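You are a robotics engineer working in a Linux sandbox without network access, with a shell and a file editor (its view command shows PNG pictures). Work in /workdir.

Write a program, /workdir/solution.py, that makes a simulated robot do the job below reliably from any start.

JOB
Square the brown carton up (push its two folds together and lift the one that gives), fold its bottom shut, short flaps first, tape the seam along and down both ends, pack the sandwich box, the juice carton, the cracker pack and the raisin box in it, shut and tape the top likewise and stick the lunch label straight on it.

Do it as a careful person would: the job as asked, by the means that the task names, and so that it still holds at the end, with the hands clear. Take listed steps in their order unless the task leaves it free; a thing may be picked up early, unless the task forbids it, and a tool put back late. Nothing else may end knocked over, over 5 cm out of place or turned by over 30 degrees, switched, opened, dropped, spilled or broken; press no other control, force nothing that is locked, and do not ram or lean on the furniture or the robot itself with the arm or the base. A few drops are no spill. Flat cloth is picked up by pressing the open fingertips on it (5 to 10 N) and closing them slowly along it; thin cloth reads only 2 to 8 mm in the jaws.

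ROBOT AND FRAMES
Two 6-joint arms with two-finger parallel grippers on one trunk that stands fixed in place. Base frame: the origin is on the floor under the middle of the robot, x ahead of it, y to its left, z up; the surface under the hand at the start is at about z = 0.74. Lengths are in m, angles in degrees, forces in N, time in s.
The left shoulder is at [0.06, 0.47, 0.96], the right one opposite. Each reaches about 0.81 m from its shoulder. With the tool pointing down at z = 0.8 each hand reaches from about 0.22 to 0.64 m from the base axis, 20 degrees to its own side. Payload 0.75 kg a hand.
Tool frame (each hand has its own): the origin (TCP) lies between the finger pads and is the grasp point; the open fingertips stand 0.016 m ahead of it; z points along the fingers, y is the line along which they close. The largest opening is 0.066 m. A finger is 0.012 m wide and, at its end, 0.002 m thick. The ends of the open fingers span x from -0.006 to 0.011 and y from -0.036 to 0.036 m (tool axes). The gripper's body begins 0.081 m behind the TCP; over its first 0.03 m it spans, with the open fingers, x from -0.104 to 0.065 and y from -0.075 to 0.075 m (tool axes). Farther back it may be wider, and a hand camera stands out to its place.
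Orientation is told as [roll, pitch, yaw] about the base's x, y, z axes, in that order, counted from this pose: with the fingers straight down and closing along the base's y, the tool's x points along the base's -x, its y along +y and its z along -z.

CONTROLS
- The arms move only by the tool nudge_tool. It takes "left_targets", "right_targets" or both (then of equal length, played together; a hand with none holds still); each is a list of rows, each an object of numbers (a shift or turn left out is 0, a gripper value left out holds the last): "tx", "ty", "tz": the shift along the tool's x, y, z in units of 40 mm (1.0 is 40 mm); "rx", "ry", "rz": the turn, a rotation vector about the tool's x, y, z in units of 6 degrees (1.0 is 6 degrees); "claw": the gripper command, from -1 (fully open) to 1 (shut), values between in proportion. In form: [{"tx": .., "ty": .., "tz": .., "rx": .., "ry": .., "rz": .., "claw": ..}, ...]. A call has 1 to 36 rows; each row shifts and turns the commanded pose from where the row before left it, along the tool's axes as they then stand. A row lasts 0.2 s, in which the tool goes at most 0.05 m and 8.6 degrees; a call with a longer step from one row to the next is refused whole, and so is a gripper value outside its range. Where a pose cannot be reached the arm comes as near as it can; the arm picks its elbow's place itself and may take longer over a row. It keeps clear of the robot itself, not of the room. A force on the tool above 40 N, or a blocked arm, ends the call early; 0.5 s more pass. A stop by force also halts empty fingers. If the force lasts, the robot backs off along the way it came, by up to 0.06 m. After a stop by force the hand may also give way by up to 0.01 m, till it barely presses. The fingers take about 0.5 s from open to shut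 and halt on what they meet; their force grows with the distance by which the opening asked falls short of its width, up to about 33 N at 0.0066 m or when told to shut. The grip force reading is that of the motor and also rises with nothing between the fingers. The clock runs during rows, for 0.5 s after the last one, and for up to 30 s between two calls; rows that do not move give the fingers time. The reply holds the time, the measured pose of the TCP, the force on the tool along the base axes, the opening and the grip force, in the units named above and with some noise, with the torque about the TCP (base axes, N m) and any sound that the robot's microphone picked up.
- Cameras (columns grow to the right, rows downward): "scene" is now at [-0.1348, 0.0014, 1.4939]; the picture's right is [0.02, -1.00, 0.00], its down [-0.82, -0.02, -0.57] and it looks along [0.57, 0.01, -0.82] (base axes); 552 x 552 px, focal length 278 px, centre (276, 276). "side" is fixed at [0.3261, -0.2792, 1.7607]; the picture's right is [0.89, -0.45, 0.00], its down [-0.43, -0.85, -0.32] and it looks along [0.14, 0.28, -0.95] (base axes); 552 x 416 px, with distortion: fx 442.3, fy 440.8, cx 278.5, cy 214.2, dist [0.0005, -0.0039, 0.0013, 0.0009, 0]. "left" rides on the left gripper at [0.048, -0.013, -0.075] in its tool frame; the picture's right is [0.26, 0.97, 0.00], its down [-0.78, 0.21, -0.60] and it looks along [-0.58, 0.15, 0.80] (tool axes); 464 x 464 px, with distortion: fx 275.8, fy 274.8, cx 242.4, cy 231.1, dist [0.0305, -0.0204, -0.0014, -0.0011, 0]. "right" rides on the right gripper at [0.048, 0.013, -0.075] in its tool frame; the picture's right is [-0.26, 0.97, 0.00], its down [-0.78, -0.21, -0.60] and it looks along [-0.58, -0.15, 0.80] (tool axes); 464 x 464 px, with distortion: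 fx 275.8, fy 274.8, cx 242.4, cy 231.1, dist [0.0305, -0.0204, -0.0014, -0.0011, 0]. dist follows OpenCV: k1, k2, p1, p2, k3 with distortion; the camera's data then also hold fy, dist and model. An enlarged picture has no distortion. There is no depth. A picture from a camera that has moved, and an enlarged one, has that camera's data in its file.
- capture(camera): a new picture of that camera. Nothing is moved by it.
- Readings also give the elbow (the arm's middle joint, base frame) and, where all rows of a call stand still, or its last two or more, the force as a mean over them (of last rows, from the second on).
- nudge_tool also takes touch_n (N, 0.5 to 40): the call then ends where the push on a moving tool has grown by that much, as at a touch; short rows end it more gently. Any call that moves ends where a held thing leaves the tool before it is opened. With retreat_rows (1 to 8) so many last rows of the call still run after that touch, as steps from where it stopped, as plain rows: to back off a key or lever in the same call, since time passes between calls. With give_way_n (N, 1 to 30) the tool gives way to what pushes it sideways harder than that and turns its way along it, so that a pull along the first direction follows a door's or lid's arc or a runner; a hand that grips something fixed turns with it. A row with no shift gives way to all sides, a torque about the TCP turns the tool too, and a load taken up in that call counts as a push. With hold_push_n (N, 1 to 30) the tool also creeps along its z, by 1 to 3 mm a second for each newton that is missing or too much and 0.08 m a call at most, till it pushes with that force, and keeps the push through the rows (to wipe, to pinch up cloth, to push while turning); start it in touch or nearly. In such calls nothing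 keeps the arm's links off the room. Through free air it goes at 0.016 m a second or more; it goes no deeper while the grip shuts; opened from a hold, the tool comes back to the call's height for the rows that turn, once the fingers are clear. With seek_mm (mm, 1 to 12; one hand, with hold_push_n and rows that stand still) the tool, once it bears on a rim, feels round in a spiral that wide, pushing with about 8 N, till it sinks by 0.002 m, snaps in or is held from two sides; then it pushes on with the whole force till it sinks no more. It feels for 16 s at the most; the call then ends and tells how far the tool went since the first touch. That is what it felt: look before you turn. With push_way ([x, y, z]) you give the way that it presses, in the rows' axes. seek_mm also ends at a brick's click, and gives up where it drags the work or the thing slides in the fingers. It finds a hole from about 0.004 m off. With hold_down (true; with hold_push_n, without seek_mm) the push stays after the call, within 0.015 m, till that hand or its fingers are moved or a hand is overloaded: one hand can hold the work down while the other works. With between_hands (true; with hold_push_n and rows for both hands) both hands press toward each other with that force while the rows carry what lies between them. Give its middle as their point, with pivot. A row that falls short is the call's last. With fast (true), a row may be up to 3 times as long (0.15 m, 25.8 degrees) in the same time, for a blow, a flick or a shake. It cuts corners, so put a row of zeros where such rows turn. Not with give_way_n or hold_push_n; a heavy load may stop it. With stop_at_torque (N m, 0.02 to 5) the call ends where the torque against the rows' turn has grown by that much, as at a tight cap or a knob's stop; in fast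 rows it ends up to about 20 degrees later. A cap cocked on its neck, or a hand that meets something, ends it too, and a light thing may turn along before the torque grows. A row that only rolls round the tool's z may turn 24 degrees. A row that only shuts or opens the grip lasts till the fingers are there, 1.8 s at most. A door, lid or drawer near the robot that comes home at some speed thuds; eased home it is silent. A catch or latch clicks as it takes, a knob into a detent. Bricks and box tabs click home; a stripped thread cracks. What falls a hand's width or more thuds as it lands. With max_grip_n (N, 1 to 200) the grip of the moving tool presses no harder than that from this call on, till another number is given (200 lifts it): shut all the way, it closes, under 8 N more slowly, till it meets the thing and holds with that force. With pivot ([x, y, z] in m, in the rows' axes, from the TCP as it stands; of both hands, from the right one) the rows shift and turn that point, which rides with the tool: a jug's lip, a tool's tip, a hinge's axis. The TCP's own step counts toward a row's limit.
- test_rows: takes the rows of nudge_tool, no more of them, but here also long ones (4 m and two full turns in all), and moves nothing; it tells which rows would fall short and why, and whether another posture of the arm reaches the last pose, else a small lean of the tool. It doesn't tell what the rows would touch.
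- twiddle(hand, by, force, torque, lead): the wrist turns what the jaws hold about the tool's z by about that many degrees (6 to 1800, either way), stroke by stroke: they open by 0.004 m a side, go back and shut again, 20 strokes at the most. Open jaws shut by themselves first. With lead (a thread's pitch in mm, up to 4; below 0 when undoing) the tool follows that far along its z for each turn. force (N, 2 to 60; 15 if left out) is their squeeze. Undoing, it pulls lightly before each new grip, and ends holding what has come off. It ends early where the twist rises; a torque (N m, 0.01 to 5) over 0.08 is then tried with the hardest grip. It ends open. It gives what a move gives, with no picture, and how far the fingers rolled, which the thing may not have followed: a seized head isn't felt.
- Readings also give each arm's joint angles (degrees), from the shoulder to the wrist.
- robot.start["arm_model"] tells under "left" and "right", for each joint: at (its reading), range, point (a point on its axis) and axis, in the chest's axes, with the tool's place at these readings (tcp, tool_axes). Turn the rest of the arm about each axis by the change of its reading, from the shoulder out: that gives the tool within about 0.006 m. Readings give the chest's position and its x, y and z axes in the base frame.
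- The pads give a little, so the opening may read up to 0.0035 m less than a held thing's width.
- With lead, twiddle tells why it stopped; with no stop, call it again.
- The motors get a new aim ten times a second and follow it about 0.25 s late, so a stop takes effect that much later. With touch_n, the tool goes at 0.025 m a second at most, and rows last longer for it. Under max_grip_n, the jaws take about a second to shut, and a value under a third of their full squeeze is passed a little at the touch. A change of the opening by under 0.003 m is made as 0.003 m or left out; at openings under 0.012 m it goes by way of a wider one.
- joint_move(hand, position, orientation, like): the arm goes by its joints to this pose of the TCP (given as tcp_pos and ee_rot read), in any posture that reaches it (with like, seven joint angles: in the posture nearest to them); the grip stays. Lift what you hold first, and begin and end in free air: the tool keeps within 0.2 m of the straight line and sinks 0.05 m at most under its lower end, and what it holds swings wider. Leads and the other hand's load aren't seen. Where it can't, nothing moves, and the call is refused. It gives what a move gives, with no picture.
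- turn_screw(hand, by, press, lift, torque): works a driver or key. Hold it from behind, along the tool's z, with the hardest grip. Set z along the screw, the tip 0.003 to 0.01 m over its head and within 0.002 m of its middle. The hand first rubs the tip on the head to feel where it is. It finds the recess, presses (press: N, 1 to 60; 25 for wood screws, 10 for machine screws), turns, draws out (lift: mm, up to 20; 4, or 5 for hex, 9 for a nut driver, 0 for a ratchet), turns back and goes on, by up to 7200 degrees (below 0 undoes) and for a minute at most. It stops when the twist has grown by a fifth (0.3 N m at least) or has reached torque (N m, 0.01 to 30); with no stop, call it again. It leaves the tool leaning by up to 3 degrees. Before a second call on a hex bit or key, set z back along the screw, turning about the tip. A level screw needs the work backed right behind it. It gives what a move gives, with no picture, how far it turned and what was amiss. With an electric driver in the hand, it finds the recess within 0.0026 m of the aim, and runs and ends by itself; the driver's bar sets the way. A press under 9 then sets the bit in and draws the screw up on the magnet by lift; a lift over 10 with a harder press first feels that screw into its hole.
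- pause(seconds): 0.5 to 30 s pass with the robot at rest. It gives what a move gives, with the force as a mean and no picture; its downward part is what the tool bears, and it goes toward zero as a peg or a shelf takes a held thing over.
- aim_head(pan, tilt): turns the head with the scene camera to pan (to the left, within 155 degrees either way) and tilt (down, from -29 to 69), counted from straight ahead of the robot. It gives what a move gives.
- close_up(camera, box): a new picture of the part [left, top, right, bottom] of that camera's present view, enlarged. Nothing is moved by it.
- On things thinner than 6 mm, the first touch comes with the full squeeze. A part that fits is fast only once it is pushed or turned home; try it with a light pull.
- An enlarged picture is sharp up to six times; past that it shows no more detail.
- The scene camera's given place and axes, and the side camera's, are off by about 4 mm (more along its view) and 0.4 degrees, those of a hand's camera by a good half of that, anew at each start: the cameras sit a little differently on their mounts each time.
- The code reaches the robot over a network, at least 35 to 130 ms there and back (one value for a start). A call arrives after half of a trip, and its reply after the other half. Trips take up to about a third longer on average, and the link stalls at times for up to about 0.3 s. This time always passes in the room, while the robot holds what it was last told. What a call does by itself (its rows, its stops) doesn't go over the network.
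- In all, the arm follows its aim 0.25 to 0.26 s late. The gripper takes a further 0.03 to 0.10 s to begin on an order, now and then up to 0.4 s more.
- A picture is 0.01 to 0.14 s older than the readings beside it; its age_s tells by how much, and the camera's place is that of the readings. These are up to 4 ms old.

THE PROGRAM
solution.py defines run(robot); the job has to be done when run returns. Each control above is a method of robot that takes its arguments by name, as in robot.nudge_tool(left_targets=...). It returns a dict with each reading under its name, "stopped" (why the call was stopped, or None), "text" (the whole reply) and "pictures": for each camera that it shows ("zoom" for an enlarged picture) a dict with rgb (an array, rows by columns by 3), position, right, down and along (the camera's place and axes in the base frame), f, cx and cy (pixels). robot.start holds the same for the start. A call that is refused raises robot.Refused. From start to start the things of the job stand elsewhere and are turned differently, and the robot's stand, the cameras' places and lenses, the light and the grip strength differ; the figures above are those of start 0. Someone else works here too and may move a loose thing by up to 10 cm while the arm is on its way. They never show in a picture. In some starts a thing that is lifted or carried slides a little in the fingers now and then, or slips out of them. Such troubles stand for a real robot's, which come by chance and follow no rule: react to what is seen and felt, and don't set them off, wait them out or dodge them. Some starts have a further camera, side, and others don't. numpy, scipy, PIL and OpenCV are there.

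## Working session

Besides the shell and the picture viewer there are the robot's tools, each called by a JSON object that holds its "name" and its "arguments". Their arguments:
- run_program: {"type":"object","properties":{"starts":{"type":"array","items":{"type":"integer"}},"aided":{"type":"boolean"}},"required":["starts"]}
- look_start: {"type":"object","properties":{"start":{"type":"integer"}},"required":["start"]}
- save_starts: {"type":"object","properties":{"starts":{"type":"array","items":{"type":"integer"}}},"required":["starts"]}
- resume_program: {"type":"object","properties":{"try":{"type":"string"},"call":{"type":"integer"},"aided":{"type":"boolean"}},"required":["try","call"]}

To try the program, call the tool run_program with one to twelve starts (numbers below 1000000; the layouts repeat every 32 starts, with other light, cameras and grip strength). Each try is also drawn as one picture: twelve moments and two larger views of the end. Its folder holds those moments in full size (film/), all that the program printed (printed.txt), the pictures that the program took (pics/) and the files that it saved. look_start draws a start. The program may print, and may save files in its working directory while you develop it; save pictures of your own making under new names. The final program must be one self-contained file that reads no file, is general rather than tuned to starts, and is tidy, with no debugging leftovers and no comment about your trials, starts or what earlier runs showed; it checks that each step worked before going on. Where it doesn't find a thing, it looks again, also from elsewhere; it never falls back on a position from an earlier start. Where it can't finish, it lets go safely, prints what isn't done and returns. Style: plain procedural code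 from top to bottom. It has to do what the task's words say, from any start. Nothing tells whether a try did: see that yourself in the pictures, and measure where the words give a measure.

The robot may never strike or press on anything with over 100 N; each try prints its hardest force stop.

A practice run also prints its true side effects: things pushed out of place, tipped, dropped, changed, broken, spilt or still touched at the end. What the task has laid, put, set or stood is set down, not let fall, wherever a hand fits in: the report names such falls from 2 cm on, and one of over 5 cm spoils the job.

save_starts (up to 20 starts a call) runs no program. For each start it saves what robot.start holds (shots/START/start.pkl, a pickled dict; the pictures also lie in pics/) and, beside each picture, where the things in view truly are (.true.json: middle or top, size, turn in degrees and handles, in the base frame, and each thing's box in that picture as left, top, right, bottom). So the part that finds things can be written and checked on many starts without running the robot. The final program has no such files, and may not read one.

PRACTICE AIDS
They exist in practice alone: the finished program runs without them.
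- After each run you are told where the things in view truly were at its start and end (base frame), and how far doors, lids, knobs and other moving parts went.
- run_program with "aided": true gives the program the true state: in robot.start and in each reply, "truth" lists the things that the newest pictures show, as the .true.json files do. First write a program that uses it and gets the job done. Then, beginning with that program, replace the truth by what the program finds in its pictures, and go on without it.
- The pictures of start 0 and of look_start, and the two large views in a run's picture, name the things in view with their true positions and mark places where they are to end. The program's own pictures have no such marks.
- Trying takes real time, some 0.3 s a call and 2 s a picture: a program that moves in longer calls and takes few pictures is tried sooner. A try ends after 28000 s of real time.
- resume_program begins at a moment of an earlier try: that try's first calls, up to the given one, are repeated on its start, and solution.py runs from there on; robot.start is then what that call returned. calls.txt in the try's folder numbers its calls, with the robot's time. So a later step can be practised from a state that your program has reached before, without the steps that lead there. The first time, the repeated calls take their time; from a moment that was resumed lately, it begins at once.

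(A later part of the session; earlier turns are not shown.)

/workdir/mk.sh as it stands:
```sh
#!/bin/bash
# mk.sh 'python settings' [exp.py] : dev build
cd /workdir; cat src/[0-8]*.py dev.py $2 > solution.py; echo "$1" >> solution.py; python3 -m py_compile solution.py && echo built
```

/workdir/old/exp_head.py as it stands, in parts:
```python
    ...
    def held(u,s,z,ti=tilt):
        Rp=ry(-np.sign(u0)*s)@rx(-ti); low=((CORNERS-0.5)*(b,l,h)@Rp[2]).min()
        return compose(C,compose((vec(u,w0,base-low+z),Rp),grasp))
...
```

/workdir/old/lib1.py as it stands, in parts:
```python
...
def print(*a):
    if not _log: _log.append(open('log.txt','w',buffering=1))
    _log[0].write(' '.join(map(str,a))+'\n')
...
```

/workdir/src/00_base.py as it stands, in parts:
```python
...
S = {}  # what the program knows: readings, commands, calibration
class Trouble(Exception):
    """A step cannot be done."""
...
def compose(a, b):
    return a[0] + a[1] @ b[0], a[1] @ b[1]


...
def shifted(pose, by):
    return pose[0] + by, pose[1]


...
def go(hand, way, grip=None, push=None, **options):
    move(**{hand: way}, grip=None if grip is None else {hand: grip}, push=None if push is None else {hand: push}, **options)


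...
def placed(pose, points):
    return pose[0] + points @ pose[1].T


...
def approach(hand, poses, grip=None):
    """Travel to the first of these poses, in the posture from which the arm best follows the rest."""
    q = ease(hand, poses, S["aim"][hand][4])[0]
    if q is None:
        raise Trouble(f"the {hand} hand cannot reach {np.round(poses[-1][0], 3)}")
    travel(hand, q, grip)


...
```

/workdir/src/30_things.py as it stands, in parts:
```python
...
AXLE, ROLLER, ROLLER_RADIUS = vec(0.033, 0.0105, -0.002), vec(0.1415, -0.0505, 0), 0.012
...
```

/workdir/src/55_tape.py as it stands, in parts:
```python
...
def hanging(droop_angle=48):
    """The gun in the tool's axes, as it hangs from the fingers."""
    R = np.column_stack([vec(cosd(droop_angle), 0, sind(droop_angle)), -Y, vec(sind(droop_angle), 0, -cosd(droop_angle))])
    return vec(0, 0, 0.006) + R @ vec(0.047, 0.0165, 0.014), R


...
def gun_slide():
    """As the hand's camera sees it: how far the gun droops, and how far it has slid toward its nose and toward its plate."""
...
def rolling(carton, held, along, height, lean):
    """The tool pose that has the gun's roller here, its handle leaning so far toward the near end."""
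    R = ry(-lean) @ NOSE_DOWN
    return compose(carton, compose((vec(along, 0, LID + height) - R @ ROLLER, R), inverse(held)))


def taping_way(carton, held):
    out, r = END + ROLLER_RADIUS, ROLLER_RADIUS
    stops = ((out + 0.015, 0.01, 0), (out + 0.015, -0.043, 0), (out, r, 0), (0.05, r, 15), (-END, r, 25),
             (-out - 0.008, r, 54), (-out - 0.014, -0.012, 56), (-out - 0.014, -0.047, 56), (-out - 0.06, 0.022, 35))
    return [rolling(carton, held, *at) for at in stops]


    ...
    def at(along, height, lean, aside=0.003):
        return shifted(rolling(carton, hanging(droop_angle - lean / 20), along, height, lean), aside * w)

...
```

View /workdir/v/a.png

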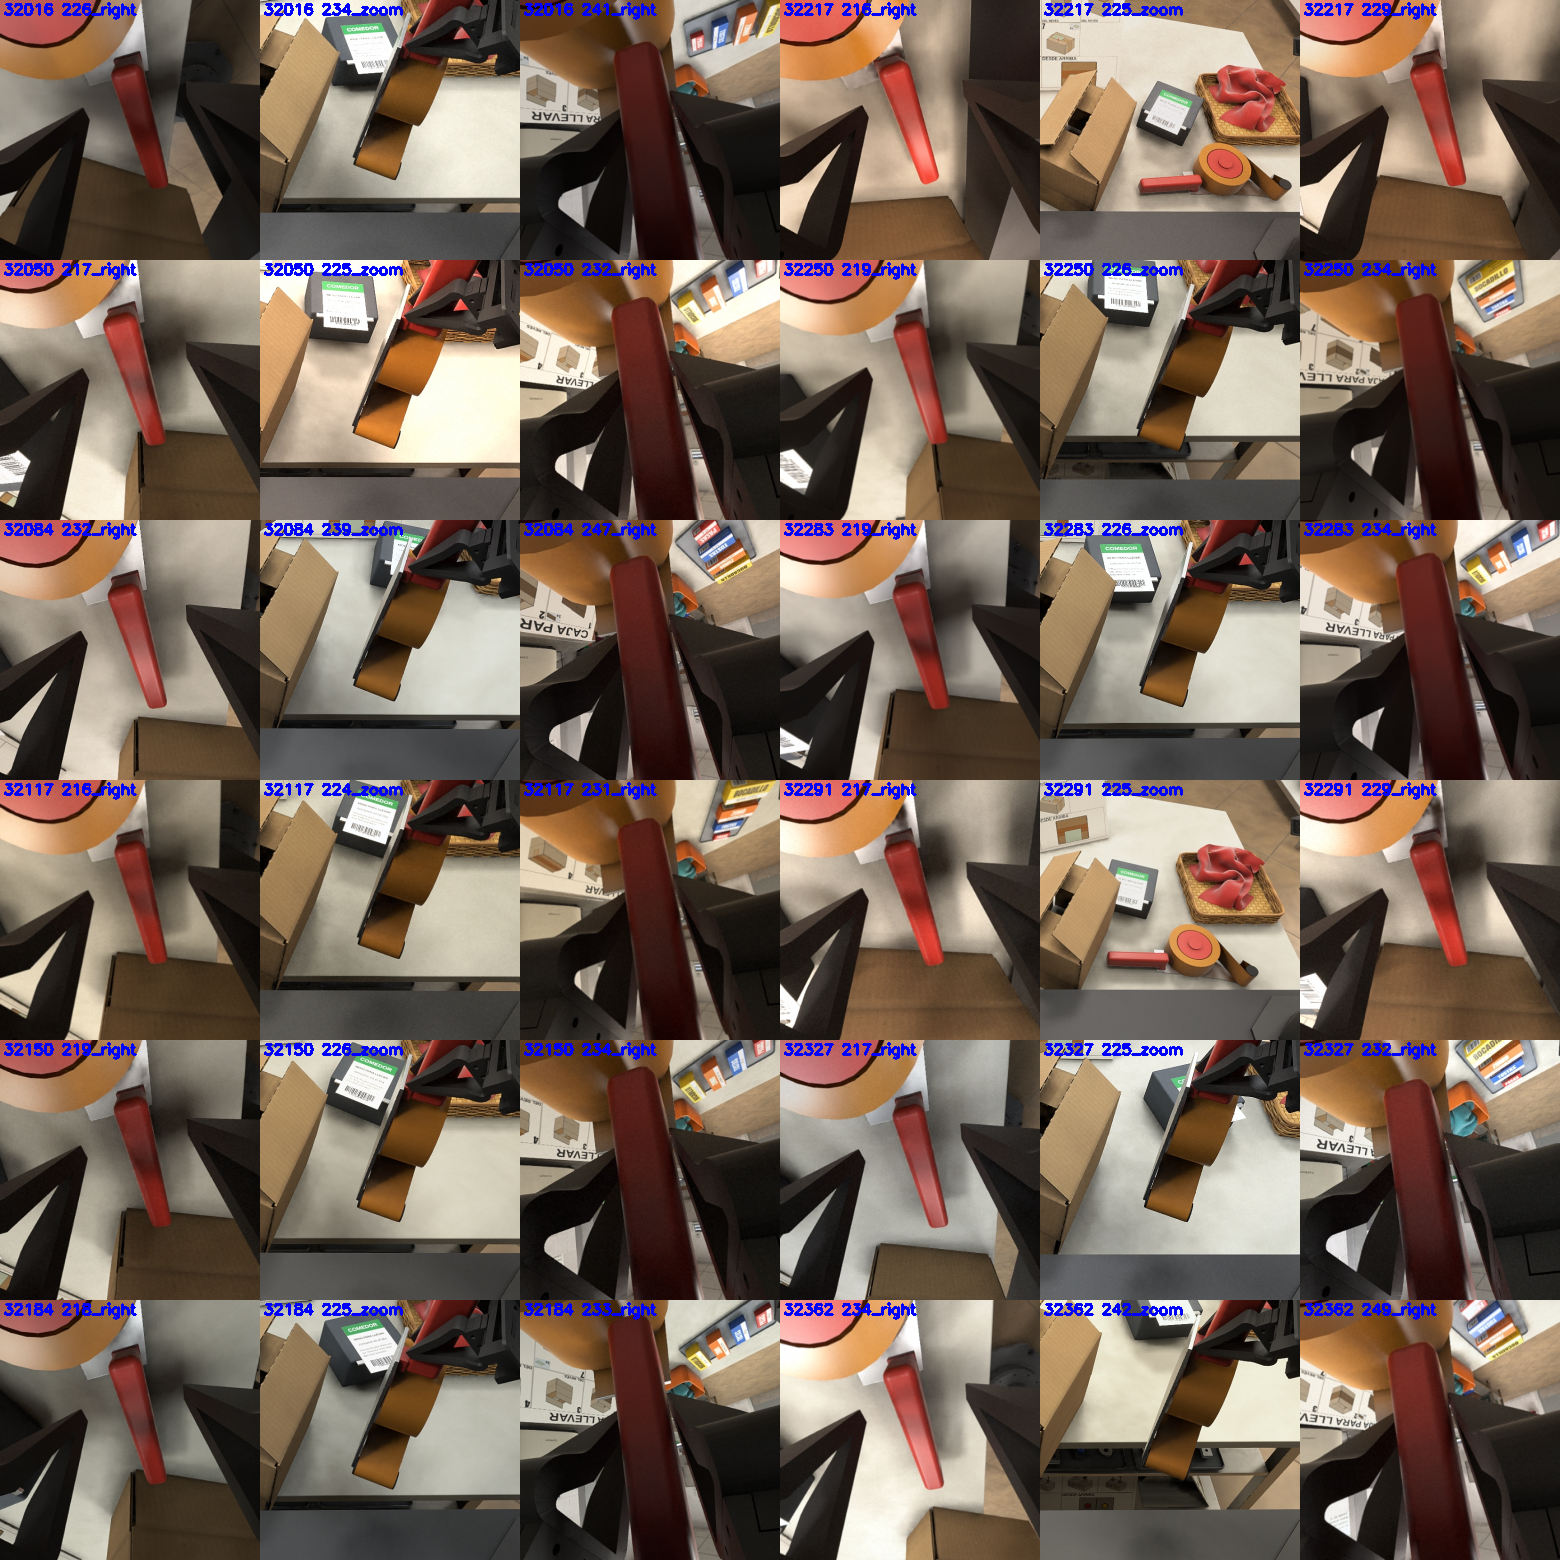

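```bash
cd /workdir && cat dev.py | head -120; sed -n 543,616p solution.py; sed -n 755,835p solution.py
```

```text
# ---- development helpers
import pickle, json, time, traceback, warnings, os
warnings.filterwarnings('ignore')
np.set_printoptions(precision=3, suppress=True, linewidth=200)
class Abort(Exception): pass
TIMING=False; PATIENCE=100
_log=[]; TR={}; RESUME=None; UNTIL=None; WATCH=('down','laid')
def note(*a):
    if not _log: _log.append(open('log.txt','w',buffering=1))
    _log[0].write(f"[{S.get('n',0)}] "+' '.join(f'{v:.3f}' if isinstance(v,(float,np.floating)) else str(v) for v in a)+'\n')
_call=call
def call(name,**k):
    S['n']=S.get('n',0)+1
    t0=time.time(); c0=S['reading'].get('clock',0)
    try: r=_call(name,**k)
    except Trouble:
        if time.time()-t0>200: note('SLOW broken',name); raise Abort()
        raise
    dt,ds=time.time()-t0,r.get('clock',c0)-c0
    if TIMING: note('   ',name,f'real {dt:.1f} sim {ds:.1f}')
    if dt>45 and dt>20*ds:
        note('SLOW',name,round(dt),round(ds,1)); S['slow']=S.get('slow',0)+dt
        if S['slow']>PATIENCE: raise Abort()
    _truth(r)
    if r.get('stopped'): note('STOP',r['stopped'][:130])
    for line in r.get('text','').split('\n'):
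        if 'out of reach' in line or 'sound' in line or 'heard' in line or 'microphone' in line: note(line[:150])
    if name in('nudge_tool','pause','joint_move'): S.setdefault('rec',[]).append((S['n'],dict(S['sent']),dict(S['aim']),{k:v for k,v in r.items() if k not in('text','pictures','truth')}))
    for c,p in (r.get('pictures') or {}).items():
        if name in('close_up','capture'): S.setdefault('pics',{})[S['n']]=(dict({k:v for k,v in p.items() if k!='rgb'},cam=c),r.get('truth'),{h:read_joints(h) for h in HANDS})
    return r
def _truth(r):
    t=r.get('truth')
    if t:
        for x in (t['things'] if isinstance(t,dict) else t): TR[x['name'].replace('brown carton ','')]=dict(x,n=S.get('n',0))
def st(*hs):
    for h in hs or HANDS:
        p,R=pose_of(h); a=aim_of(h)
        note(f" {h[0]} p{p.round(3)} d{((p-a[0])*1000).round(1)} a{norm(rotvec(R.T@a[1])):.1f} F{force_on(h)} w{width_of(h)} q{np.round(read_joints(h)).astype(int)}")
def tr():
    if 'brown carton' not in TR: return ''
    c=TR['brown carton']; n=max(x['n'] for x in TR.values())
    s=' '.join(f"{''.join(w[0] for w in k.split())}={t['now']:.0f}" for k,t in sorted(TR.items()) if 'now' in t and t['n']>=n and abs(t['now'])>0.9 and k not in('back wall',))
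    m=(vec(*c['centre'])+TR['back wall']['centre'])/2 if 'back wall' in TR else vec(*c['centre'])
    return f"| m{m} y{c.get('yaw')} t{c.get('tilt')} {s}"
def watch(tag):
    if WATCH is True or tag in WATCH:
        head_picture(vec(*S['carton'][:2],0.84),0.22); note(' ',tag,tr(),'F',force_on('left').round(),force_on('right').round())
def seen(cam,fits):
    fits=sorted(fits,key=lambda f:-f[0]); l,stance,x=fits[0]; rival=[round(l-f[0]) for f in fits if f[1]!=stance][:1]
    note('seen',stance,x[:2],x[2:].round().astype(int),round(mismatch(cam,carton_shape(stance,x)),2),*rival,tr())
def gun_truth(t,Rguess):
    c=vec(*t['centre']); d=unit(vec(*t['handles'][0])-c); zg=Rguess[:,2]; zg=unit(zg-d*(zg@d)); d0=unit(vec(-0.093,-0.017,0))
    return c,np.column_stack([d,np.cross(zg,d),zg])@np.column_stack([d0,np.cross(Z,d0),Z]).T
def wg(tag):
    if not(WATCH is True or tag in WATCH): return
    head_picture(vec(*S['carton'][:2],0.9),0.3); t=TR['red tape gun']; tool=pose_of('right'); g=gun_truth(t,tool[1]@hanging()[1]); h=compose(inverse(tool),g)
    f=TR['brown carton']; R=rz(wrap(f['yaw']+28,180)-28); m=vec(*f['centre']); m=m+R[:,1]*0.077*np.sign((vec(*S['carton'][:2],0)-m)@R[:,1]); gc=compose(inverse((m+LID*Z,R)),g)
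    note(f" {tag} roller {(placed(gc,ROLLER)*1000).round()} lean {atand(gc[1][0,0],-gc[1][2,0]):.0f} skew {np.degrees(np.arcsin(gc[1][1,0])):.0f} al {atand(h[1][2,0],h[1][0,0]):.0f} side {np.degrees(np.arcsin(h[1][1,0])):.0f} F {(force_on('right')@R).round()} m {m[:2]}")
def seen_gun(pose):
    g=TR.get('red tape gun')
    if g: note('  gun err',((pose[0]-g['centre'])*1000).round(),'tilt',g['tilt'],round(90-np.degrees(np.arccos(abs(pose[1][2,0])))))
_see_to=see_to
def see_to(f,*a):
    k=S['job']=S.get('job',-1)+1
    pickle.dump(({n:v for n,v in S.items() if n not in('robot','rec','pics')},TR),open(f'ck{k}.pkl','wb'))
    if UNTIL is not None and k>=UNTIL: raise Trouble('until')
    note(f"== {k} {f.__name__} {' '.join(v for v in a if isinstance(v,str))} t={S['reading'].get('clock',0):.0f} cpu={time.process_time():.0f}")
    _see_to(f,*a)
_begin=begin
def begin(robot):
    _begin(robot)
    if RESUME:
        s,t=pickle.load(open(f'/workdir/runs/{RESUME[0]}/ck{RESUME[1]}.pkl','rb')); S.update(s); S.setdefault('without',{}); S.setdefault('done',[]); S.setdefault('doubts',[]); S.setdefault('drags',0); S.setdefault('misses',0); TR.update(t); S['job']-=1
        del JOB[:RESUME[1]]
_run=run
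def run(robot):
    try: _run(robot)
    except Abort: note('abort')
    except Exception: note(traceback.format_exc()[-900:])
    note(f"== end t={S['reading'].get('clock',0):.0f} cpu={time.process_time():.0f}")
    pickle.dump((S.get('rec'),S.get('pics'),(S['head'],S['offset'],S['mount'])),open('rec.pkl','wb'))
_withdraw=withdraw
def withdraw():
    if UNTIL is None or S['job']<UNTIL: _withdraw()
def lab():
    t=TR.get('lunch label'); f=TR['brown carton']; R=rz(wrap(f['yaw']+28,180)-28); m=vec(*f['centre']); m=m+R[:,1]*0.077*np.sign((vec(*S['carton'][:2],0)-m)@R[:,1])
    return f"label {(((vec(*t['centre'])-m)@R)*1000).round()} yaw {wrap(t['yaw']+90-f['yaw'],180)} {t.get('tilt')} {t.get('foot_top_z')} n{t['n']}" if t else ''
_watch=watch
def watch(tag):
    _watch(tag)
    if tag=='laid': note(lab())
def sway(carton,x):
    gun=compose(pose_of('right'),compose(hanging(x[0]),(vec(x[1]+0.009,0,-x[2]-0.003),np.eye(3)))); g2=compose(pose_of('right'),hanging(x[0]))
    note('sway',(placed(compose(inverse(carton),gun),ROLLER)*1000).round(),(placed(compose(inverse(carton),g2),ROLLER)*1000).round()[1])
def project(cam, points):
    d = np.asarray(points, float) - cam["position"]
    depth = np.maximum(d @ cam["along"], 0.01)
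    x, y = d @ cam["right"] / depth, d @ cam["down"] / depth
    if cam.get("dist") is not None:
        k1, k2, p1, p2, _ = cam["dist"]
        r = np.minimum(x * x + y * y, 1.5)
        gain = 1 + k1 * r + k2 * r * r
        x, y = x * gain + 2 * p1 * x * y + p2 * (r + 2 * x * x), y * gain + p1 * (r + 2 * y * y) + 2 * p2 * x * y
    return np.stack([cam["cx"] + cam["f"] * x, cam["cy"] + cam.get("fy", cam["f"]) * y], -1)


def ray(cam, pixels):
    pixels = np.asarray(pixels, float)
    x = x0 = (pixels[..., 0] - cam["cx"]) / cam["f"]
    y = y0 = (pixels[..., 1] - cam["cy"]) / cam.get("fy", cam["f"])
    if cam.get("dist") is not None:
        k1, k2, p1, p2, _ = cam["dist"]
        for _ in range(3):
            r = x * x + y * y
            gain = 1 + k1 * r + k2 * r * r
            x, y = (x0 - 2 * p1 * x * y - p2 * (r + 2 * x * x)) / gain, (y0 - p1 * (r + 2 * y * y) - 2 * p2 * x * y) / gain
    return np.multiply.outer(x, cam["right"]) + np.multiply.outer(y, cam["down"]) + cam["along"]


def on_level(cam, pixels, z):
    d = ray(cam, pixels)
    return cam["position"] + d * ((z - cam["position"][2]) / d[..., 2])[..., None]


def carried(cam, by):
    """The camera, moved by a rigid motion."""
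    turned = {k: by[1] @ cam[k] for k in ("right", "down", "along")}
    return dict(cam, position=by[0] + by[1] @ cam["position"], **turned)


def remounted(cam, error):
    """The camera, shifted and turned in its own axes."""
    A = np.column_stack([cam["right"], cam["down"], cam["along"]])
    R = turn(A @ error[3:])
    return carried(cam, (cam["position"] - R @ cam["position"] + A @ error[:3], R))


def hand_camera(raw, offset, mount):
    hand, q = raw["hand"], raw["joints"]
    return remounted(carried(raw, compose(forward(hand, q + offset), inverse(forward(hand, q)))), mount)


def raw_hand_picture(hand):
    picture = call("capture", camera=hand)["pictures"][hand]
    return dict(picture, hand=hand, joints=read_joints(hand))


def hand_picture(hand):
    return hand_camera(raw_hand_picture(hand), S["offset"][hand], S["mount"][hand])


def aim_head(pan, tilt):
    call("aim_head", pan=pan, tilt=tilt)
    S["view"] = call("capture", camera="scene")["pictures"]["scene"]


def raw_head_picture(point, radius):
    view = S["view"]
    half = int(np.clip(radius * view["f"] / ((point - view["position"]) @ view["along"]), 20, 270))
    u, v = np.clip(project(view, point), half, np.array(view["rgb"].shape[1::-1]) - half).astype(int).tolist()
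    return call("close_up", camera="scene", box=[u - half, v - half, u + half, v + half])["pictures"]["zoom"]


def head_picture(point, radius):
    """An enlarged picture from the head of what lies round this point."""
    return remounted(raw_head_picture(point, radius), S["head"])


           "blue": ((-155, -125), (0.27, 0.27)), "green": ((105, 160), (0.25, 0.25)), "tape": ((20, 40), (0.56, 0.56)),
           "card": ((20, 46), (0.2, 0.2))}
GLARING = {"orange": (44, 0.22, 0.55), "card": (62, 0.18, 0.45)}  # where red is blown out: the highest hue, the range of saturations


def hsv(cam):
    """Hue, saturation and brightness, with the colour cast taken out and the whitest things at about 1."""
    if "hsv" not in cam:
        f = cv2.GaussianBlur(cam["rgb"].astype(np.float32), (0, 0), 0.7) + 1
        top, light = f.max(2), np.percentile(f.max(2), 90)
        plain = (f.min(2) > 0.75 * top) & (top > 0.5 * light) & (top < 250)
        white = np.median(f[plain] / top[plain, None], 0) if plain.sum() > 500 else np.ones(3)
        hue, saturation, value = cv2.split(cv2.cvtColor((f / white / light).astype(np.float32), cv2.COLOR_RGB2HSV))
        cam["hsv"] = wrap(hue), saturation, value
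    return cam["hsv"]


def colour(cam, name):
    hue, saturation, value = hsv(cam)
    found = (saturation > np.interp(hue, *COLOURS[name], left=2, right=2)) & (value > 0.13)
    if name in GLARING:
        highest, palest, fullest = GLARING[name]
        found |= (cam["rgb"][..., 0] >= 245) & (hue > COLOURS[name][0][0]) & (hue < highest) & (saturation > palest) & (saturation < fullest)
    return found.astype(np.float32)


def under(cam, weights, solids):
    """The sum of the weights over the pixels that these convex solids take up, and the count of those pixels."""
    points = project(cam, solids) - 0.5
    low = np.clip(np.floor(points.min((0, 1))), 0, weights.shape[::-1]).astype(int)
    high = np.clip(np.ceil(points.max((0, 1))) + 1, 0, weights.shape[::-1]).astype(int)
    if np.any(high <= low):
        return 0.0, 1
    mask = np.zeros((high - low)[::-1], np.uint8)
    for corners in np.clip(np.round((points - low) * 8), -3e4, 3e4).astype(np.int32):
        cv2.fillConvexPoly(mask, cv2.convexHull(corners), 1, shift=3)
    count = cv2.countNonZero(mask)
    return cv2.mean(weights[low[1]:high[1], low[0]:high[0]], mask)[0] * count, max(count, 1)


def share(cam, weights, solids):
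    total, count = under(cam, weights, solids)
    return total / count


def climb(score, start, steps, rounds=5):
    """The numbers near the start that score best, by a pattern search with ever smaller steps."""
    x, best = np.array(start, float), score(np.array(start, float))
    for size in 0.5 ** np.arange(rounds):
        for _ in range(12):
            before = best
            for d in np.diag(steps)[np.array(steps) > 0] * size:
                for sign in (1, -1):
                    value = score(x + sign * d)
                    if value > best:
                        x, best = x + sign * d, value
                        break
            if best == before:
                break
    return x, best


def scattered(cam, mask, near, radius, spacing):
    """Places round this one and level with it, so far apart, that are seen on the mask."""
    offsets = np.arange(-radius, radius + 1e-6, spacing)
    plan = near + np.stack(np.meshgrid(offsets, offsets, [0]), -1).reshape(-1, 3)
    at = project(cam, plan) - 0.5
    return plan[(map_coordinates(mask, [at[:, 1], at[:, 0]], order=1) > 0.5) & (np.linalg.norm(plan - near, axis=1) <= radius)]


def best_of(score, starts, steps, keep=3):
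    """Climb from the most promising starts."""
    return max([climb(score, x, steps, 3) for x in sorted(starts, key=score)[-keep:]], key=lambda found: found[1], default=(None, -9))


def looking_at(hand, point, way, distance, dip=0.725):
    """The tool pose from which the hand's camera sees the point this way, at this slope toward the fingers."""
    R = axes(way, x=-Z) @ axes(vec(-dip, -0.26 * dip * SIDE[hand], 1), x=X).T
    return point - distance * way - R @ LENS, R
```

```bash
cd /workdir && sed -n 226,246p runs/133_start32217/calls.txt | cut -c1-330; cat runs/133_start32217/pics/229_right.json; cat off.py | head -40; cat sm.sh lg.sh
```

```text
226 465.0 s nudge_tool
227 466.6 s nudge_tool
228 468.4 s nudge_tool
229 469.9 s nudge_tool
230 471.1 s nudge_tool
231 471.9 s nudge_tool
232 472.9 s nudge_tool
233 473.8 s nudge_tool
234 475.0 s nudge_tool
235 476.4 s nudge_tool
236 477.5 s nudge_tool
237 481.5 s nudge_tool
238 482.5 s nudge_tool
239 483.9 s nudge_tool
240 483.9 s capture
241 488.2 s nudge_tool
242 490.6 s nudge_tool
243 493.5 s nudge_tool
244 495.3 s nudge_tool
245 496.9 s nudge_tool
246 501.8 s nudge_tool
{"position": [0.2639, -0.3683, 0.8822], "right": [-0.9815, 0.1916, -0.0038], "down": [0.1518, 0.7893, 0.5949], "along": [0.1169, 0.5834, -0.8037], "f": 275.8, "cx": 242.4, "cy": 231.1, "fy": 274.8, "dist": [0.0305, -0.0204, -0.0014, -0.0011, 0], "model": "radial", "age_s": 0.029}import pickle,sys,glob,time,warnings
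warnings.filterwarnings('ignore')
for f in sorted(glob.glob('/workdir/src/[0-8]*.py')): exec(open(f).read())
np.set_printoptions(precision=4,suppress=True,linewidth=200)
def note(*a): print(*a)
def data(s):
    return pickle.load(open(sorted(glob.glob(f'/workdir/runs/05[46]_start{s}/data.pkl')+glob.glob(f'/workdir/runs/057_start{s}/data.pkl'))[-1],'rb'))
def calibrated(D,tag):
    p=dict(D[tag][0]); head,offset,mount=D['cal']
    return hand_camera(p,offset[p['hand']],mount[p['hand']]) if 'hand' in p else remounted(p,head)
def sheet(ims,cols,size=400,out='/workdir/v/a.png'):
    ims=[cv2.resize(np.ascontiguousarray(i if i.ndim==3 else np.dstack([i]*3)).astype(np.uint8),(size,size),interpolation=cv2.INTER_AREA) for i in ims]; ims+=[ims[0]*0]*(-len(ims)%cols)
    cv2.imwrite(out,np.vstack([np.hstack(ims[i:i+cols]) for i in range(0,len(ims),cols)])[...,::-1])
def drawn(cam,solids,col=(0,255,0),im=None):
    im=cam['rgb'].copy() if im is None else im
    for p in outline(cam,np.array(solids),3)[1]: cv2.circle(im,(int(p[0]),int(p[1])),1,col,-1)
    return im
import functools
@functools.lru_cache(None)
def rec(run): return pickle.load(open(f'/workdir/runs/{run}/rec.pkl','rb'))
def pic(run,n,cal=True):
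    _,pics,(head,offset,mount)=rec(run); p,t,q=pics[n]; p=dict(p); k=sorted(pics).index(n)
    files=[f for f in sorted(glob.glob(f'/workdir/runs/{run}/pics/*.png')) if '/000_' not in f]
    files=files[-len(pics):]
    p['rgb']=cv2.imread(files[k])[...,::-1].copy(); c=p['cam']
    if cal: p=hand_camera(dict(p,hand=c,joints=q[c]),offset[c],mount[c]) if c in HANDS else remounted(p,head)
    p['T']={x['name'].replace('brown carton ',''):x for x in (t['things'] if isinstance(t,dict) else t or [])}
    return p
#!/bin/bash
# sm.sh runprefix : troubles etc.
cd /workdir; for d in runs/$1_*; do echo "-- ${d#*_start} $(tail -1 $d/log.txt | cut -d' ' -f4-)"; awk '/==/{j=$3} /TROUBLE|SLOW|abort|label at|Error/{print j, $0}' $d/log.txt | sed -E 's/  */ /g; s/a hand was stopped: stopped//' | cut -c1-${2:-110} | awk '!(/label at/ && !s++)'; done
#!/bin/bash
# lg.sh run fromjob [width]
d=$(ls -d /workdir/runs/*${1} | tail -1); awk "/== ${2:-0} /{f=1} f" $d/log.txt | sed -E 's/  */ /g; s/\[ /[/g; s/ \]/]/g; s/([^0-9])0\.([0-9])/\1.\2/g; s/([0-9])\.0?([] ])/\1\2/g; s/([0-9][0-9]\.[0-9])[0-9]+/\1/g' | cut -c1-${3:-190}
```

```bash
cd /workdir && grep -n "wg(\|note(" src/5*.py src/6*.py 2>/dev/null | cut -c1-260; ls src; sed -n '/^JOB/,/^def run/p' solution.py | head -60
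```

```text
src/50_shut.py:85:        note("hold", strains(clamp_ways(*hold)))
src/50_shut.py:96:    note("here", here)
src/55_tape.py:37:    note("gun", lean, (gun[0] - S["at"]["gun"][0]) * 1000, share(cam, colour(cam, "red"), placed(gun, HANDLE)))
src/55_tape.py:44:    note("gun width", width)
src/55_tape.py:72:    note("room", room_for_gun((p, R), carton))
src/55_tape.py:77:        note("slid", numbers_of(S["at"]["gun"]) - numbers_of((p, R)))
src/55_tape.py:113:    note("fallen", *[f"{x} {value * 1e6:.0f}" for x, value in fits])
src/55_tape.py:155:    note("edge", x, near, area * 1e6, fallen(near)[0], TR.get("red tape gun", {}).get("centre"))
src/55_tape.py:172:    note("flat", place, TR.get("red tape gun"))
src/55_tape.py:202:    note("held", x, share(cam, tape, solids(x)), width_of("right"))
src/55_tape.py:218:    note("slide", x * (1, 1000, 1000))
src/55_tape.py:264:    note("bear", round(depth * 1000, 1), force_on("right"))
src/55_tape.py:279:    note("pressed", (place[:3] - S["carton"]) * (1000, 1000, 1), place[:3], tr())
src/55_tape.py:298:    wg("free")
src/55_tape.py:299:    note("free", 1000 * (pose_of("right")[0] - aim_of("right")[0]))
src/55_tape.py:302:    wg("touch")
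src/55_tape.py:304:    wg("up")
src/55_tape.py:306:    wg("corner")
src/55_tape.py:308:    wg("over")
src/55_tape.py:310:    wg("top")
src/55_tape.py:317:    wg("mid")
src/55_tape.py:319:    wg("end")
src/55_tape.py:321:    wg("edge")
src/55_tape.py:326:        wg("wall")
src/55_tape.py:328:        wg("down")
src/55_tape.py:342:    note("tape", (np.linalg.norm([red - green, green - blue, (red + green + blue) / 9], axis=0) * 100).round().astype(int))
src/60_pack.py:59:    note("pack", (near[0] - pose[0]) * 1000, numbers_of(near)[2] - numbers_of(pose)[2], share(cam, weights, placed(near, solid)))
src/60_pack.py:66:    note("width", width)
src/60_pack.py:107:        note("inside", name, inside)
src/60_pack.py:111:        note("grasps", effort)
src/60_pack.py:150:    note("label", (near[0] - label[0]) * 1000, numbers_of(near)[2] - numbers_of(label)[2], share(cam, colour(cam, "green"), placed(near, LABEL_BAND)))
src/60_pack.py:207:    note("label at", numbers_of(compose(inverse(carton), label)), lab())
00_base.py
10_vision.py
20_flat.py
30_things.py
40_carton.py
45_square.py
50_shut.py
55_tape.py
60_pack.py
80_run.py
JOB = [("find the things", get_ready),
       ("square the carton up", square_up),
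       ("stand it bottom up", stand_bottom_up),
       ("fold the short bottom flaps", fold_short_flaps, "bottom up"),
       ("turn it for taping", turn_for_taping, "bottom up"),
       ("fold the long bottom flaps", fold_long_flaps, "bottom up"),
       ("tape the bottom", tape_seam, "bottom up"),
       ("put the tape gun away", put_gun_away),
       ("lay it on its end", lay_on_end),
       ("stand it upright", stand_upright),
       *[("pack the " + name, pack, name) for name in PACKS],
       ("fold the short top flaps", fold_short_flaps, "upright"),
       ("turn it for taping", turn_for_taping, "upright"),
       ("fold the long top flaps", fold_long_flaps, "upright"),
       ("tape the top", tape_seam, "upright"),
       ("put the tape gun away", put_gun_away),
       ("stick the label on", stick_label)]


def run(robot):
```

```bash
cd /workdir && ./mk.sh "WATCH=('free','top','mid','end'); UNTIL=8"
```

```text
built
```

{"name": "run_program", "arguments": {"starts": [32217], "aided": true}}

```text
start 32217: the program ran to its end; ended at 700 s after 369 calls; force stops 0; side effects: none; picture: runs/134_start32217/film.png
truly, at the start (base frame, m): brown carton middle [0.381, 0.02, 0.742], turned -123.0 degrees; sandwich box middle [0.349, 0.23, 0.764], turned 169.0 degrees; brown carton inside top [0.344, 0.044, 0.818], turned -123.0 degrees; juice carton middle [0.364, 0.306, 0.763], turned 169.0 degrees; cracker pack middle [0.377, 0.378, 0.758], turned 169.0 degrees; raisin box middle [0.39, 0.447, 0.755], turned 169.0 degrees; lunch label middle [0.437, -0.301, 0.815], turned -121.0 degrees; lunch tray middle [0.369, 0.336, 0.745], turned 169.0 degrees; brown carton back bottom flap middle [0.225, -0.057, 0.751], turned to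 0.0 degrees (shut 90.0, open 0.0); brown carton back wall middle [0.299, -0.105, 0.751], turned to 178.0 degrees (shut 90.0, open 0.0); brown carton front bottom flap middle [0.307, 0.069, 0.742], turned to 0.0 degrees (shut 90.0, open 0.0); brown carton left bottom flap middle [0.327, 0.092, 0.748], turned to 0.0 degrees (shut 90.0, open 0.0); brown carton left wall middle [0.398, 0.045, 0.748], turned to 2.0 degrees (shut 90.0, open 0.0); teal t-shirt middle [0.658, 0.459, 0.788], its own corners (two of the hem, then the upper outer ends) [[0.666, 0.365, 0.748], [0.639, 0.469, 0.746], [0.787, 0.378, 0.756], [0.598, 0.39, 0.745]], the middle of its top edge [0.69, 0.569, 0.749], 12% lying open; brown carton back top flap middle [0.374, -0.154, 0.751], turned to 0.0 degrees (shut 90.0, open 0.0); brown carton front top flap middle [0.456, -0.029, 0.742], turned to 0.0 degrees (shut 90.0, open 0.0)
truly, at the end (base frame, m): brown carton middle [0.287, -0.155, 0.866], turned -27.0 degrees; sandwich box middle [0.349, 0.23, 0.764], turned 169.0 degrees; brown carton inside top [0.322, -0.087, 0.911], turned -27.0 degrees; juice carton middle [0.364, 0.306, 0.763], turned 169.0 degrees; cracker pack middle [0.377, 0.378, 0.758], turned 169.0 degrees; raisin box middle [0.39, 0.447, 0.755], turned 169.0 degrees; lunch label middle [0.437, -0.301, 0.815], turned -121.0 degrees; brown carton right bottom flap middle [0.387, -0.118, 0.913], turned to 90.0 degrees (shut 90.0, open 0.0); brown carton right wall middle [0.42, -0.137, 0.866], turned to 87.4 degrees (shut 90.0, open 0.0); brown carton front bottom flap middle [0.305, -0.121, 0.917], turned to 90.3 degrees (shut 90.0, open 0.0); label feeder middle [0.459, -0.315, 0.777], turned -121.0 degrees; brown carton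 back bottom flap middle [0.346, -0.056, 0.917], turned to 90.3 degrees (shut 90.0, open 0.0); brown carton right top flap middle [0.42, -0.137, 0.782], turned to -0.1 degrees (shut 90.0, open 0.0); brown carton left bottom flap middle [0.264, -0.058, 0.913], turned to 90.0 degrees (shut 90.0, open 0.0); brown carton front top flap middle [0.288, -0.155, 0.778], turned to 0.7 degrees (shut 90.0, open 0.0); brown carton back wall middle [0.363, -0.022, 0.866], turned to 92.6 degrees (shut 90.0, open 0.0)
truly, parts that move: brown carton back bottom flap turns from 90 (shut) to 0 (open) degrees: 0 at the start, -1.4 to 90.4 on the way, 90.3 at the end; brown carton back wall turns from 90 (shut) to 0 (open) degrees: 178 at the start, 45 to 178 on the way, 92.6 at the end; brown carton front bottom flap turns from 90 (shut) to 0 (open) degrees: 0 at the start, -1.5 to 90.3 on the way, 90.3 at the end; brown carton left bottom flap turns from 90 (shut) to 0 (open) degrees: 0 at the start, 0 to 136.8 on the way, 90 at the end; brown carton left wall turns from 90 (shut) to 0 (open) degrees: 2 at the start, 2 to 135 on the way, 87.4 at the end; brown carton back top flap turns from 90 (shut) to 0 (open) degrees: 0 at the start, -0.3 to 3.7 on the way, 1.1 at the end; brown carton front top flap turns from 90 (shut) to 0 (open) degrees: 0 at the start, -0.1 to 5.3 on the way, 0.7 at the end; brown carton left top flap turns from 90 (shut) to 0 (open) degrees: 0 at the start, 0 to 0.1 on the way, 0.1 at the end
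Starting the step anew, since the roller has missed the carton.
Starting the step anew, since a move was cut short (stopped in row 8 (right hand): the held thing left the tool).
Stopped, since until. Not done: lay it on its end; stand it upright; pack the sandwich box; pack the juice carton; pack the cracker pack; pack the raisin box; fold the short top flaps; turn it for taping; fold the long top flaps; tape the top; put the tape gun away; stick the label on
```

```bash
cd /workdir && cp old/final_4.py solution.py; ./lg.sh 134_start32217 5 170
```

```text
[150] == 5 fold_long_flaps bottom up t=320 cpu=24
[151] seen bottom up [.334 -.085] [-28 4 80 82 -2 0] .000 | m[.33 -.084 .866] y-28 t90 lbf=82 rbf=81 rw=87
[151] here 1.121
[155] confirm [0 0 0] 0
[178] seen bottom up [.328 -.089] [-28 4 87 88 52 53] .010 | m[.324 -.087 .866] y-28 t90 bbf=53 fbf=52 ftf=2 lbf=89 rbf=89 rw=87
[178] here 2.495
[178] == 6 tape_seam bottom up t=385 cpu=27
[179] seen bottom up [.329 -.089] [-28 3 88 88 53 53] .010 | m[.324 -.087 .866] y-28 t90 bbf=53 fbf=52 ftf=2 lbf=89 rbf=89 rw=87
[179] here 1.966
[184] gun 20 [-.75 1.125 0] .966
[187] gun width .029
[196] gun 0 [-.75 1.875 0] .972
[199] gun width .022
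[203] held [54 -.01 .01] .580 .022
[205] confirm [0 0 0] 0
[208] pressed [-4 -5 -.5] [.325 -.094 -28] | m[.321 -.093 .866] y-28 t90 bbf=90 fbf=90 ftf=5 lbf=90 lw=87 rbf=90 rw=87
[210] slide [57.7 11 3]
[212] free roller [139 3 -50] lean -1 skew -1 al 54 side 1 F [6 6 0] m [.319 -.091]
[212] free [-.272 .051 1.052]
[214] heard: rip
[216] heard: rip
[217] heard: rip
[218] heard: rip
[218] bear 16.0 [8.1 .6 2.3]
[218] TROUBLE the roller has missed the carton
[224] slide [57.7 12 3]
[225] heard: snap
[232] seen bottom up [.307 -.058] [-17 4 90 90 88 92] .030 | m[.302 -.057 .866] y-17 t90 fbf=90 lbf=90 rbf=90 rw=88
[232] here 1684.4
[232] place [.335 -.09 -28] .990
[232] place [.03 0] 2.210
[232] hold .284
[240] confirm [0 0 0] 0
[253] seen bottom up [.329 -.09] [-27 4 90 90 86 92] .000 | m[.325 -.088 .866] y-27 t90 bbf=90 fbf=90 lbf=90 rbf=90 rw=87
[253] here 2.140
[254] tape [1 0 1 1 2 1 1 0 0 1 0 1 0 1 0 1 1 1 1 24]
[254] tape [2 2 1]
[256] tape [28 25 23]
[262] gun 4 [-1.125 1.688 0] .980
[265] gun width .022
[274] gun 0 [-.938 1.5 0] .971
[277] gun width .022
[278] STOP stopped in row 8 (right hand): the held thing left the tool; the commanded pose is now the measured one
[278] TROUBLE a move was cut short (stopped in row 8 (right hand): the held thing left the tool)
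[287] fallen [.302 -.387 -85 0 0] 10227 [.23 -.387 -103 -22 90] 3133 [.235 -.35 -82 15 90] 3140 [.245 -.387 -82 49 90] 3844 [.294 -.374 103 183.6 90] 3379
[288] seen bottom up [.329 -.09] [-27 4 90 90 86 92] .000 | m[.325 -.088 .866] y-27 t90 bbf=90 fbf=90 lbf=90 rbf=90 rw=87
[288] here 2.140
[289] tape [1 1 0 1 2 1 1 0 1 1 1 0 0 1 1 1 1 1 0 24]
[289] tape [2 2 2]
[291] tape [27 25 24]
[297] gun 4 [-1.312 1.688 0] .978
[300] gun width .022
[309] gun 0 [-1.125 1.5 0] .976
[312] gun width .022
[316] held [45 .003 .001] .611 .022
[318] confirm [0 0 0] 0
[321] pressed [0 0 0] [.329 -.09 -27] | m[.325 -.089 .866] y-27 t90 bbf=90 fbf=90 ftf=1 lbf=90 lw=87 rbf=90 rw=87
[323] slide [45.7 0 -6]
[325] free roller [147 3 -42] lean 1 skew 0 al 47 side -1 F [-0 1 -0] m [.322 -.087]
[325] free [.272 -.144 1.161]
[326] heard: rip
[327] heard: rip
[330] heard: rip
[331] bear -6.100 [-3.5 -4.5 1.8]
[333] top roller [89 5 11] lean 8 skew 1 al 46 side -2 F [0 -6 1] m [.322 -.087]
[334] heard: rip
[340] bear 1.300 [4.1 3.9 11.3]
[342] mid roller [55 5 11] lean 15 skew 1 al 47 side -2 F [2 2 7] m [.322 -.087]
[343] heard: rip, rip, rip, rip
[344] end roller [-92 2 11] lean 24 skew 1 al 46 side -2 F [4 -5 4] m [.321 -.087]
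[348] heard: rip
[352] heard: rip
[355] heard: snap
[358] slide [57.7 7 -4]
[366] seen bottom up [.33 -.09] [-27 3 90 90 90 92] .000 | m[.325 -.088 .866] y-27 t90 bbf=90 fbf=90 lbf=90 rbf=90 rw=87
[366] here 1.741
[367] tape [14 18 22 26 28 31 33 35 36 36 37 36 36 35 35 34 32 31 29 26]
[367] tape [33 29 26]
[369] tape [26 24 22]
[369] == 7 put_gun_away t=700 cpu=42
[369] == end t=700 cpu=42
```

```bash
cd /workdir && cat > t44.py <<'E'
import glob,re,numpy as np
rows=[]
for f in sorted(glob.glob('runs/*/log.txt')):
    L=open(f).read().split('\n'); held=slide=None; fr=None
    for l in L:
        num=lambda s:[float(v) for v in re.findall(r'-?\d+\.?\d*(?:e-?\d+)?',s)]
        t=l.split('] ',1)[-1].strip()
        if t.startswith('held '): held=num(t); slide=None; fr=None
        elif t.startswith('slide ') and held and slide is None: slide=num(t)
        elif t.startswith('free roller') and slide: fr=num(t)[:3]
        elif t.startswith('bear ') and held and slide:
            rows.append((f.split('/')[1],held[0],held[1]*1e3,held[2]*1e3,held[3],*slide[:3],num(t)[0],fr)); held=None
        elif 'TROUBLE' in t and held:
            rows.append((f.split('/')[1],held[0],held[1]*1e3,held[2]*1e3,held[3],*(slide or [0,0,0])[:3],99,t[8:50])); held=None
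a=np.array([r[1:9] for r in rows if r[8]!=99]); print(len(a)); np.set_printoptions(precision=1,suppress=True,linewidth=200)
print('held a,r,d,share | slide a,x,z | bear'); print(np.percentile(a,[0,5,25,50,75,95,100],axis=0))
print(np.corrcoef(a.T)[-1].round(2)*100)
for r in rows:
    if r[6]>5 or r[7]>1 or r[8]>3: print(r[0],np.array(r[1:9]),r[9])
E
python3 t44.py
```

```text
113
held a,r,d,share | slide a,x,z | bear
[[ 43.  -10.   -2.    0.6  45.8 -15.  -12.  -11.7]
 [ 45.   -4.    0.    0.6  47.2  -7.   -8.   -9.3]
 [ 45.8  -2.    2.    0.6  49.5  -2.   -5.   -6.6]
 [ 46.5   0.    4.    0.6  50.2   0.   -4.   -4.8]
 [ 47.2   2.    6.    0.6  51.8   2.   -4.   -3.1]
 [ 48.    5.    9.    0.6  54.    4.8   0.    2.1]
 [ 54.    6.   11.    0.6  57.8  11.    3.   16. ]]
[ 46.  17. -13.   2.  29. -46.   6. 100.]
059_start4 [50.  -2.   1.   0.6  0.   0.   0.  99. ] a hand was stopped: out of reach
060_start0 [52.8  3.   8.   0.6  0.   0.   0.  99. ] it found no way there; nothing moved
060_start13 [52.   0.  11.   0.7  0.   0.   0.  99. ] the cracker pack has been moved
060_start13 [52.  -1.   9.   0.6  0.   0.   0.  99. ] it found no way there; nothing moved
060_start4 [50.8 -1.   2.   0.6  0.   0.   0.  99. ] it found no way there; nothing moved
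062_start4 [46.8 -3.   0.   0.6  0.   0.   0.  99. ] a hand was stopped: stopped in row 23 (rig
062_start4 [ 49.8 -11.    3.    0.6   0.    0.    0.   99. ] the right hand cannot reach [0.143 0.189 1
062_start4 [46.  -4.   0.   0.6  0.   0.   0.  99. ] the right hand cannot reach [0.151 0.19  1
062_start4 [46.8 -3.  -1.   0.6  0.   0.   0.  99. ] the right hand cannot reach [0.155 0.19  1
063_start4 [46.8 -4.   0.   0.6  0.   0.   0.  99. ] the roller has missed the carton
065_start3 [46.8  1.   3.   0.6  0.   0.   0.  99. ] a hand was stopped: out of reach
065_start3 [45.8  1.  -2.   0.6  0.   0.   0.  99. ] a hand was stopped: out of reach
065_start3 [47.5  1.   3.   0.6  0.   0.   0.  99. ] a hand was stopped: out of reach
065_start3 [47.2  2.  -1.   0.6  0.   0.   0.  99. ] a hand was stopped: out of reach
065_start3 [47.2  1.   0.   0.6  0.   0.   0.  99. ] a hand was stopped: out of reach
065_start3 [46.5  2.   0.   0.6  0.   0.   0.  99. ] a hand was stopped: out of reach
065_start6 [46.8  0.   4.   0.6  0.   0.   0.  99. ] the sandwich box has been moved
066_start6 [47.5 -2.   5.   0.6  0.   0.   0.  99. ] the cracker pack has been moved
066_start6 [46.8  0.   4.   0.6  0.   0.   0.  99. ] a hand was stopped: the controller broke t
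067_start5 [ 54.2 -39.   -3.    0.6   0.    0.    0.   99. ] the tape gun does not hang as it should
068_start10 [47.5  6.   0.   0.6  0.   0.   0.  99. ] a hand was stopped: the controller broke t
068_start15 [ 49.8 -20.    9.    0.6   0.    0.    0.   99. ] the tape gun does not hang as it should
068_start3 [46.   2.   2.   0.6  0.   0.   0.  99. ] a hand was stopped: the controller broke t
068_start5 [46.   0.   6.   0.6  0.   0.   0.  99. ] a hand was stopped: out of reach
078_start10 [46.8  5.   4.   0.6  0.   0.   0.  99. ] a hand was stopped: stopped in row 3 (left
078_start2 [46.5 -3.   7.   0.6  0.   0.   0.  99. ] the juice carton has been moved
078_start5 [45.2 -1.   5.   0.6  0.   0.   0.  99. ] a hand was stopped: stopped in row 1 (left
079_start36 [46.  -8.   5.   0.6  0.   0.   0.  99. ] the fingers have missed the raisin box
097_start23 [ 46.    0.    6.    0.6  51.    6.   -4.  -10.9] None
097_start74 [ 45.    0.    3.    0.6  51.8  10.   -4.  -11.7] None
106_start71 [46.   2.   1.   0.6 54.  10.  -5.  -8.6] None
107_start90 [ 45.   -4.    4.    0.6  51.    7.   -4.  -11.3] None
108_start91 [46.5  6.   1.   0.6 54.8 -7.  -9.   3.4] None
111_start140 [ 46.8   5.    0.    0.6  49.5 -11.   -4.    7.5] None
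111_start142 [47.   0.  11.   0.6 51.   6.   0.  -5.8] None
121_start7020 [ 47.5   2.    6.    0.6  50.2 -15.   -6.    9.4] None
122_start5009 [48.   2.   4.   0.6 54.8  1.   0.  99. ] a move was cut short (stopped in row 1 (ri
134_start32217 [ 54.  -10.   10.    0.6  57.8  11.    3.   16. ] [139.0, 3.0, -50.0]
```

```bash
cd /workdir && sed -n 1,12p src/55_tape.py && sed -n 280,300p src/55_tape.py && cat >> t44.py <<'E'
b=a[a[:,-1]<15]; A=np.c_[np.ones(len(b)),b[:,5]]; c=np.linalg.lstsq(A,b[:,-1],rcond=None)[0]; print(c,b[:,-1].std(),(b[:,-1]-A@c).std())
A=np.c_[np.ones(len(b)),b[:,5],b[:,2],b[:,0]-46,b[:,4]-50,b[:,6]]; c=np.linalg.lstsq(A,b[:,-1],rcond=None)[0]; print(c.round(2)*10,(b[:,-1]-A@c).std())
E
python3 t44.py | tail -2; grep -n "hanging(" src/*.py | cut -c1-150
```

```text
# ------------------------------------------------------------------- taping

GUN_POINTS = np.vstack([HANDLE[0], ROLL[0, ::3], ROLL[0, 1::3], drum(*ROLLER[:2], 0.014, -0.029, 0.029)[0, ::3]])
NOSE_DOWN = np.column_stack([-Z, X, -Y])
TAPING_PLACE = vec(0.355, -0.05, -28)


def hanging(droop_angle=48):
    """The gun in the tool's axes, as it hangs from the fingers."""
    R = np.column_stack([vec(cosd(droop_angle), 0, sind(droop_angle)), -Y, vec(sind(droop_angle), 0, -cosd(droop_angle))])
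    note_carton(S["stance"], place, S["skew"], (90, 90, 70, 70))
    return standing()


def draw_tape(droop_angle):
    """Hold the flaps shut with the left hand and roll the tape up the far end, along the seam and down the near end."""
    carton = hold_flaps_shut()
    u, w = carton[1][:, 0], carton[1][:, 1]
    out, r = END + ROLLER_RADIUS, ROLLER_RADIUS

    def at(along, height, lean, aside=0.003):
        return shifted(rolling(carton, hanging(droop_angle - lean / 20), along, height, lean), aside * w)

    S["point"]["right"] = placed(hanging(droop_angle), ROLLER)
    approach("right", taping_way(carton, hanging(droop_angle)))
    if np.any(gun_slide()[1:] > (0.018, 0.01)):
        raise Trouble("the tape gun has slid in the fingers")
    go("right", at(out + 0.015, -0.037, 0), speed=0.07)
    wg("free")
    note("free", 1000 * (pose_of("right")[0] - aim_of("right")[0]))
    check_free("right", 0.009)
[-4.7 -0.6] 3.2861044023063455 2.2573497979631036
[-19.5  -8.2  -1.1   2.    3.    5.7] 1.8214418925161453
src/50_shut.py:58:    carton, held = lying(x, level), hanging()
src/55_tape.py:10:def hanging(droop_angle=48):
src/55_tape.py:185:    take_up("right", "gun", placed(hanging(), GUN_POINTS), (0.42, vec(0.06, 0, 0.04)))
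src/55_tape.py:194:    approach("right", [compose((vec(0.2, -0.22, 0.93) - R @ ROLLER, R), inverse(hanging()))])
src/55_tape.py:198:        return placed(compose(tool, hanging(x[0])), np.concatenate([ROLL, STRAND])) + x[1] * cam["right"] + x[2] * cam["down"]
src/55_tape.py:214:        gun = compose(tool, compose(hanging(x[0]), (vec(x[1] + 0.009, 0, -x[2] - 0.003), np.eye(3))))
src/55_tape.py:291:        return shifted(rolling(carton, hanging(droop_angle - lean / 20), along, height, lean), aside * w)
src/55_tape.py:293:    S["point"]["right"] = placed(hanging(droop_angle), ROLLER)
src/55_tape.py:294:    approach("right", taping_way(carton, hanging(droop_angle)))
```

```bash
cd /workdir && python3 - <<'E'
p='src/55_tape.py'; s=open(p).read()
old=s[s.index("    def at(along, height, lean, aside=0.003):"):s.index('    go("right", at(out + 0.015, -0.037, 0), speed=0.07)')]
new='''    def at(along, height, lean, aside=0.003):
        held = compose(hanging(droop_angle - lean / 20), (0.7 * max(slide[0], -0.015) * X, np.eye(3)))
        return shifted(rolling(carton, held, along, height, lean), aside * w)

    S["point"]["right"] = placed(hanging(droop_angle), ROLLER)
    approach("right", taping_way(carton, hanging(droop_angle)))
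    slide = gun_slide()[1:]
    if np.any(slide > (0.018, 0.01)):
        raise Trouble("the tape gun has slid in the fingers")
'''
open(p,'w').write(s.replace(old,new))
E
./mk.sh "WATCH=('free','up','corner','over','top','mid','end'); UNTIL=7; RESUME=('134_start32217',6)"; sed -n 176,180p runs/134_start32217/calls.txt
```

```text
built
176 382.4 s joint_move
177 385.4 s nudge_tool
178 385.5 s close_up
179 386.4 s close_up
180 387.4 s close_up
```

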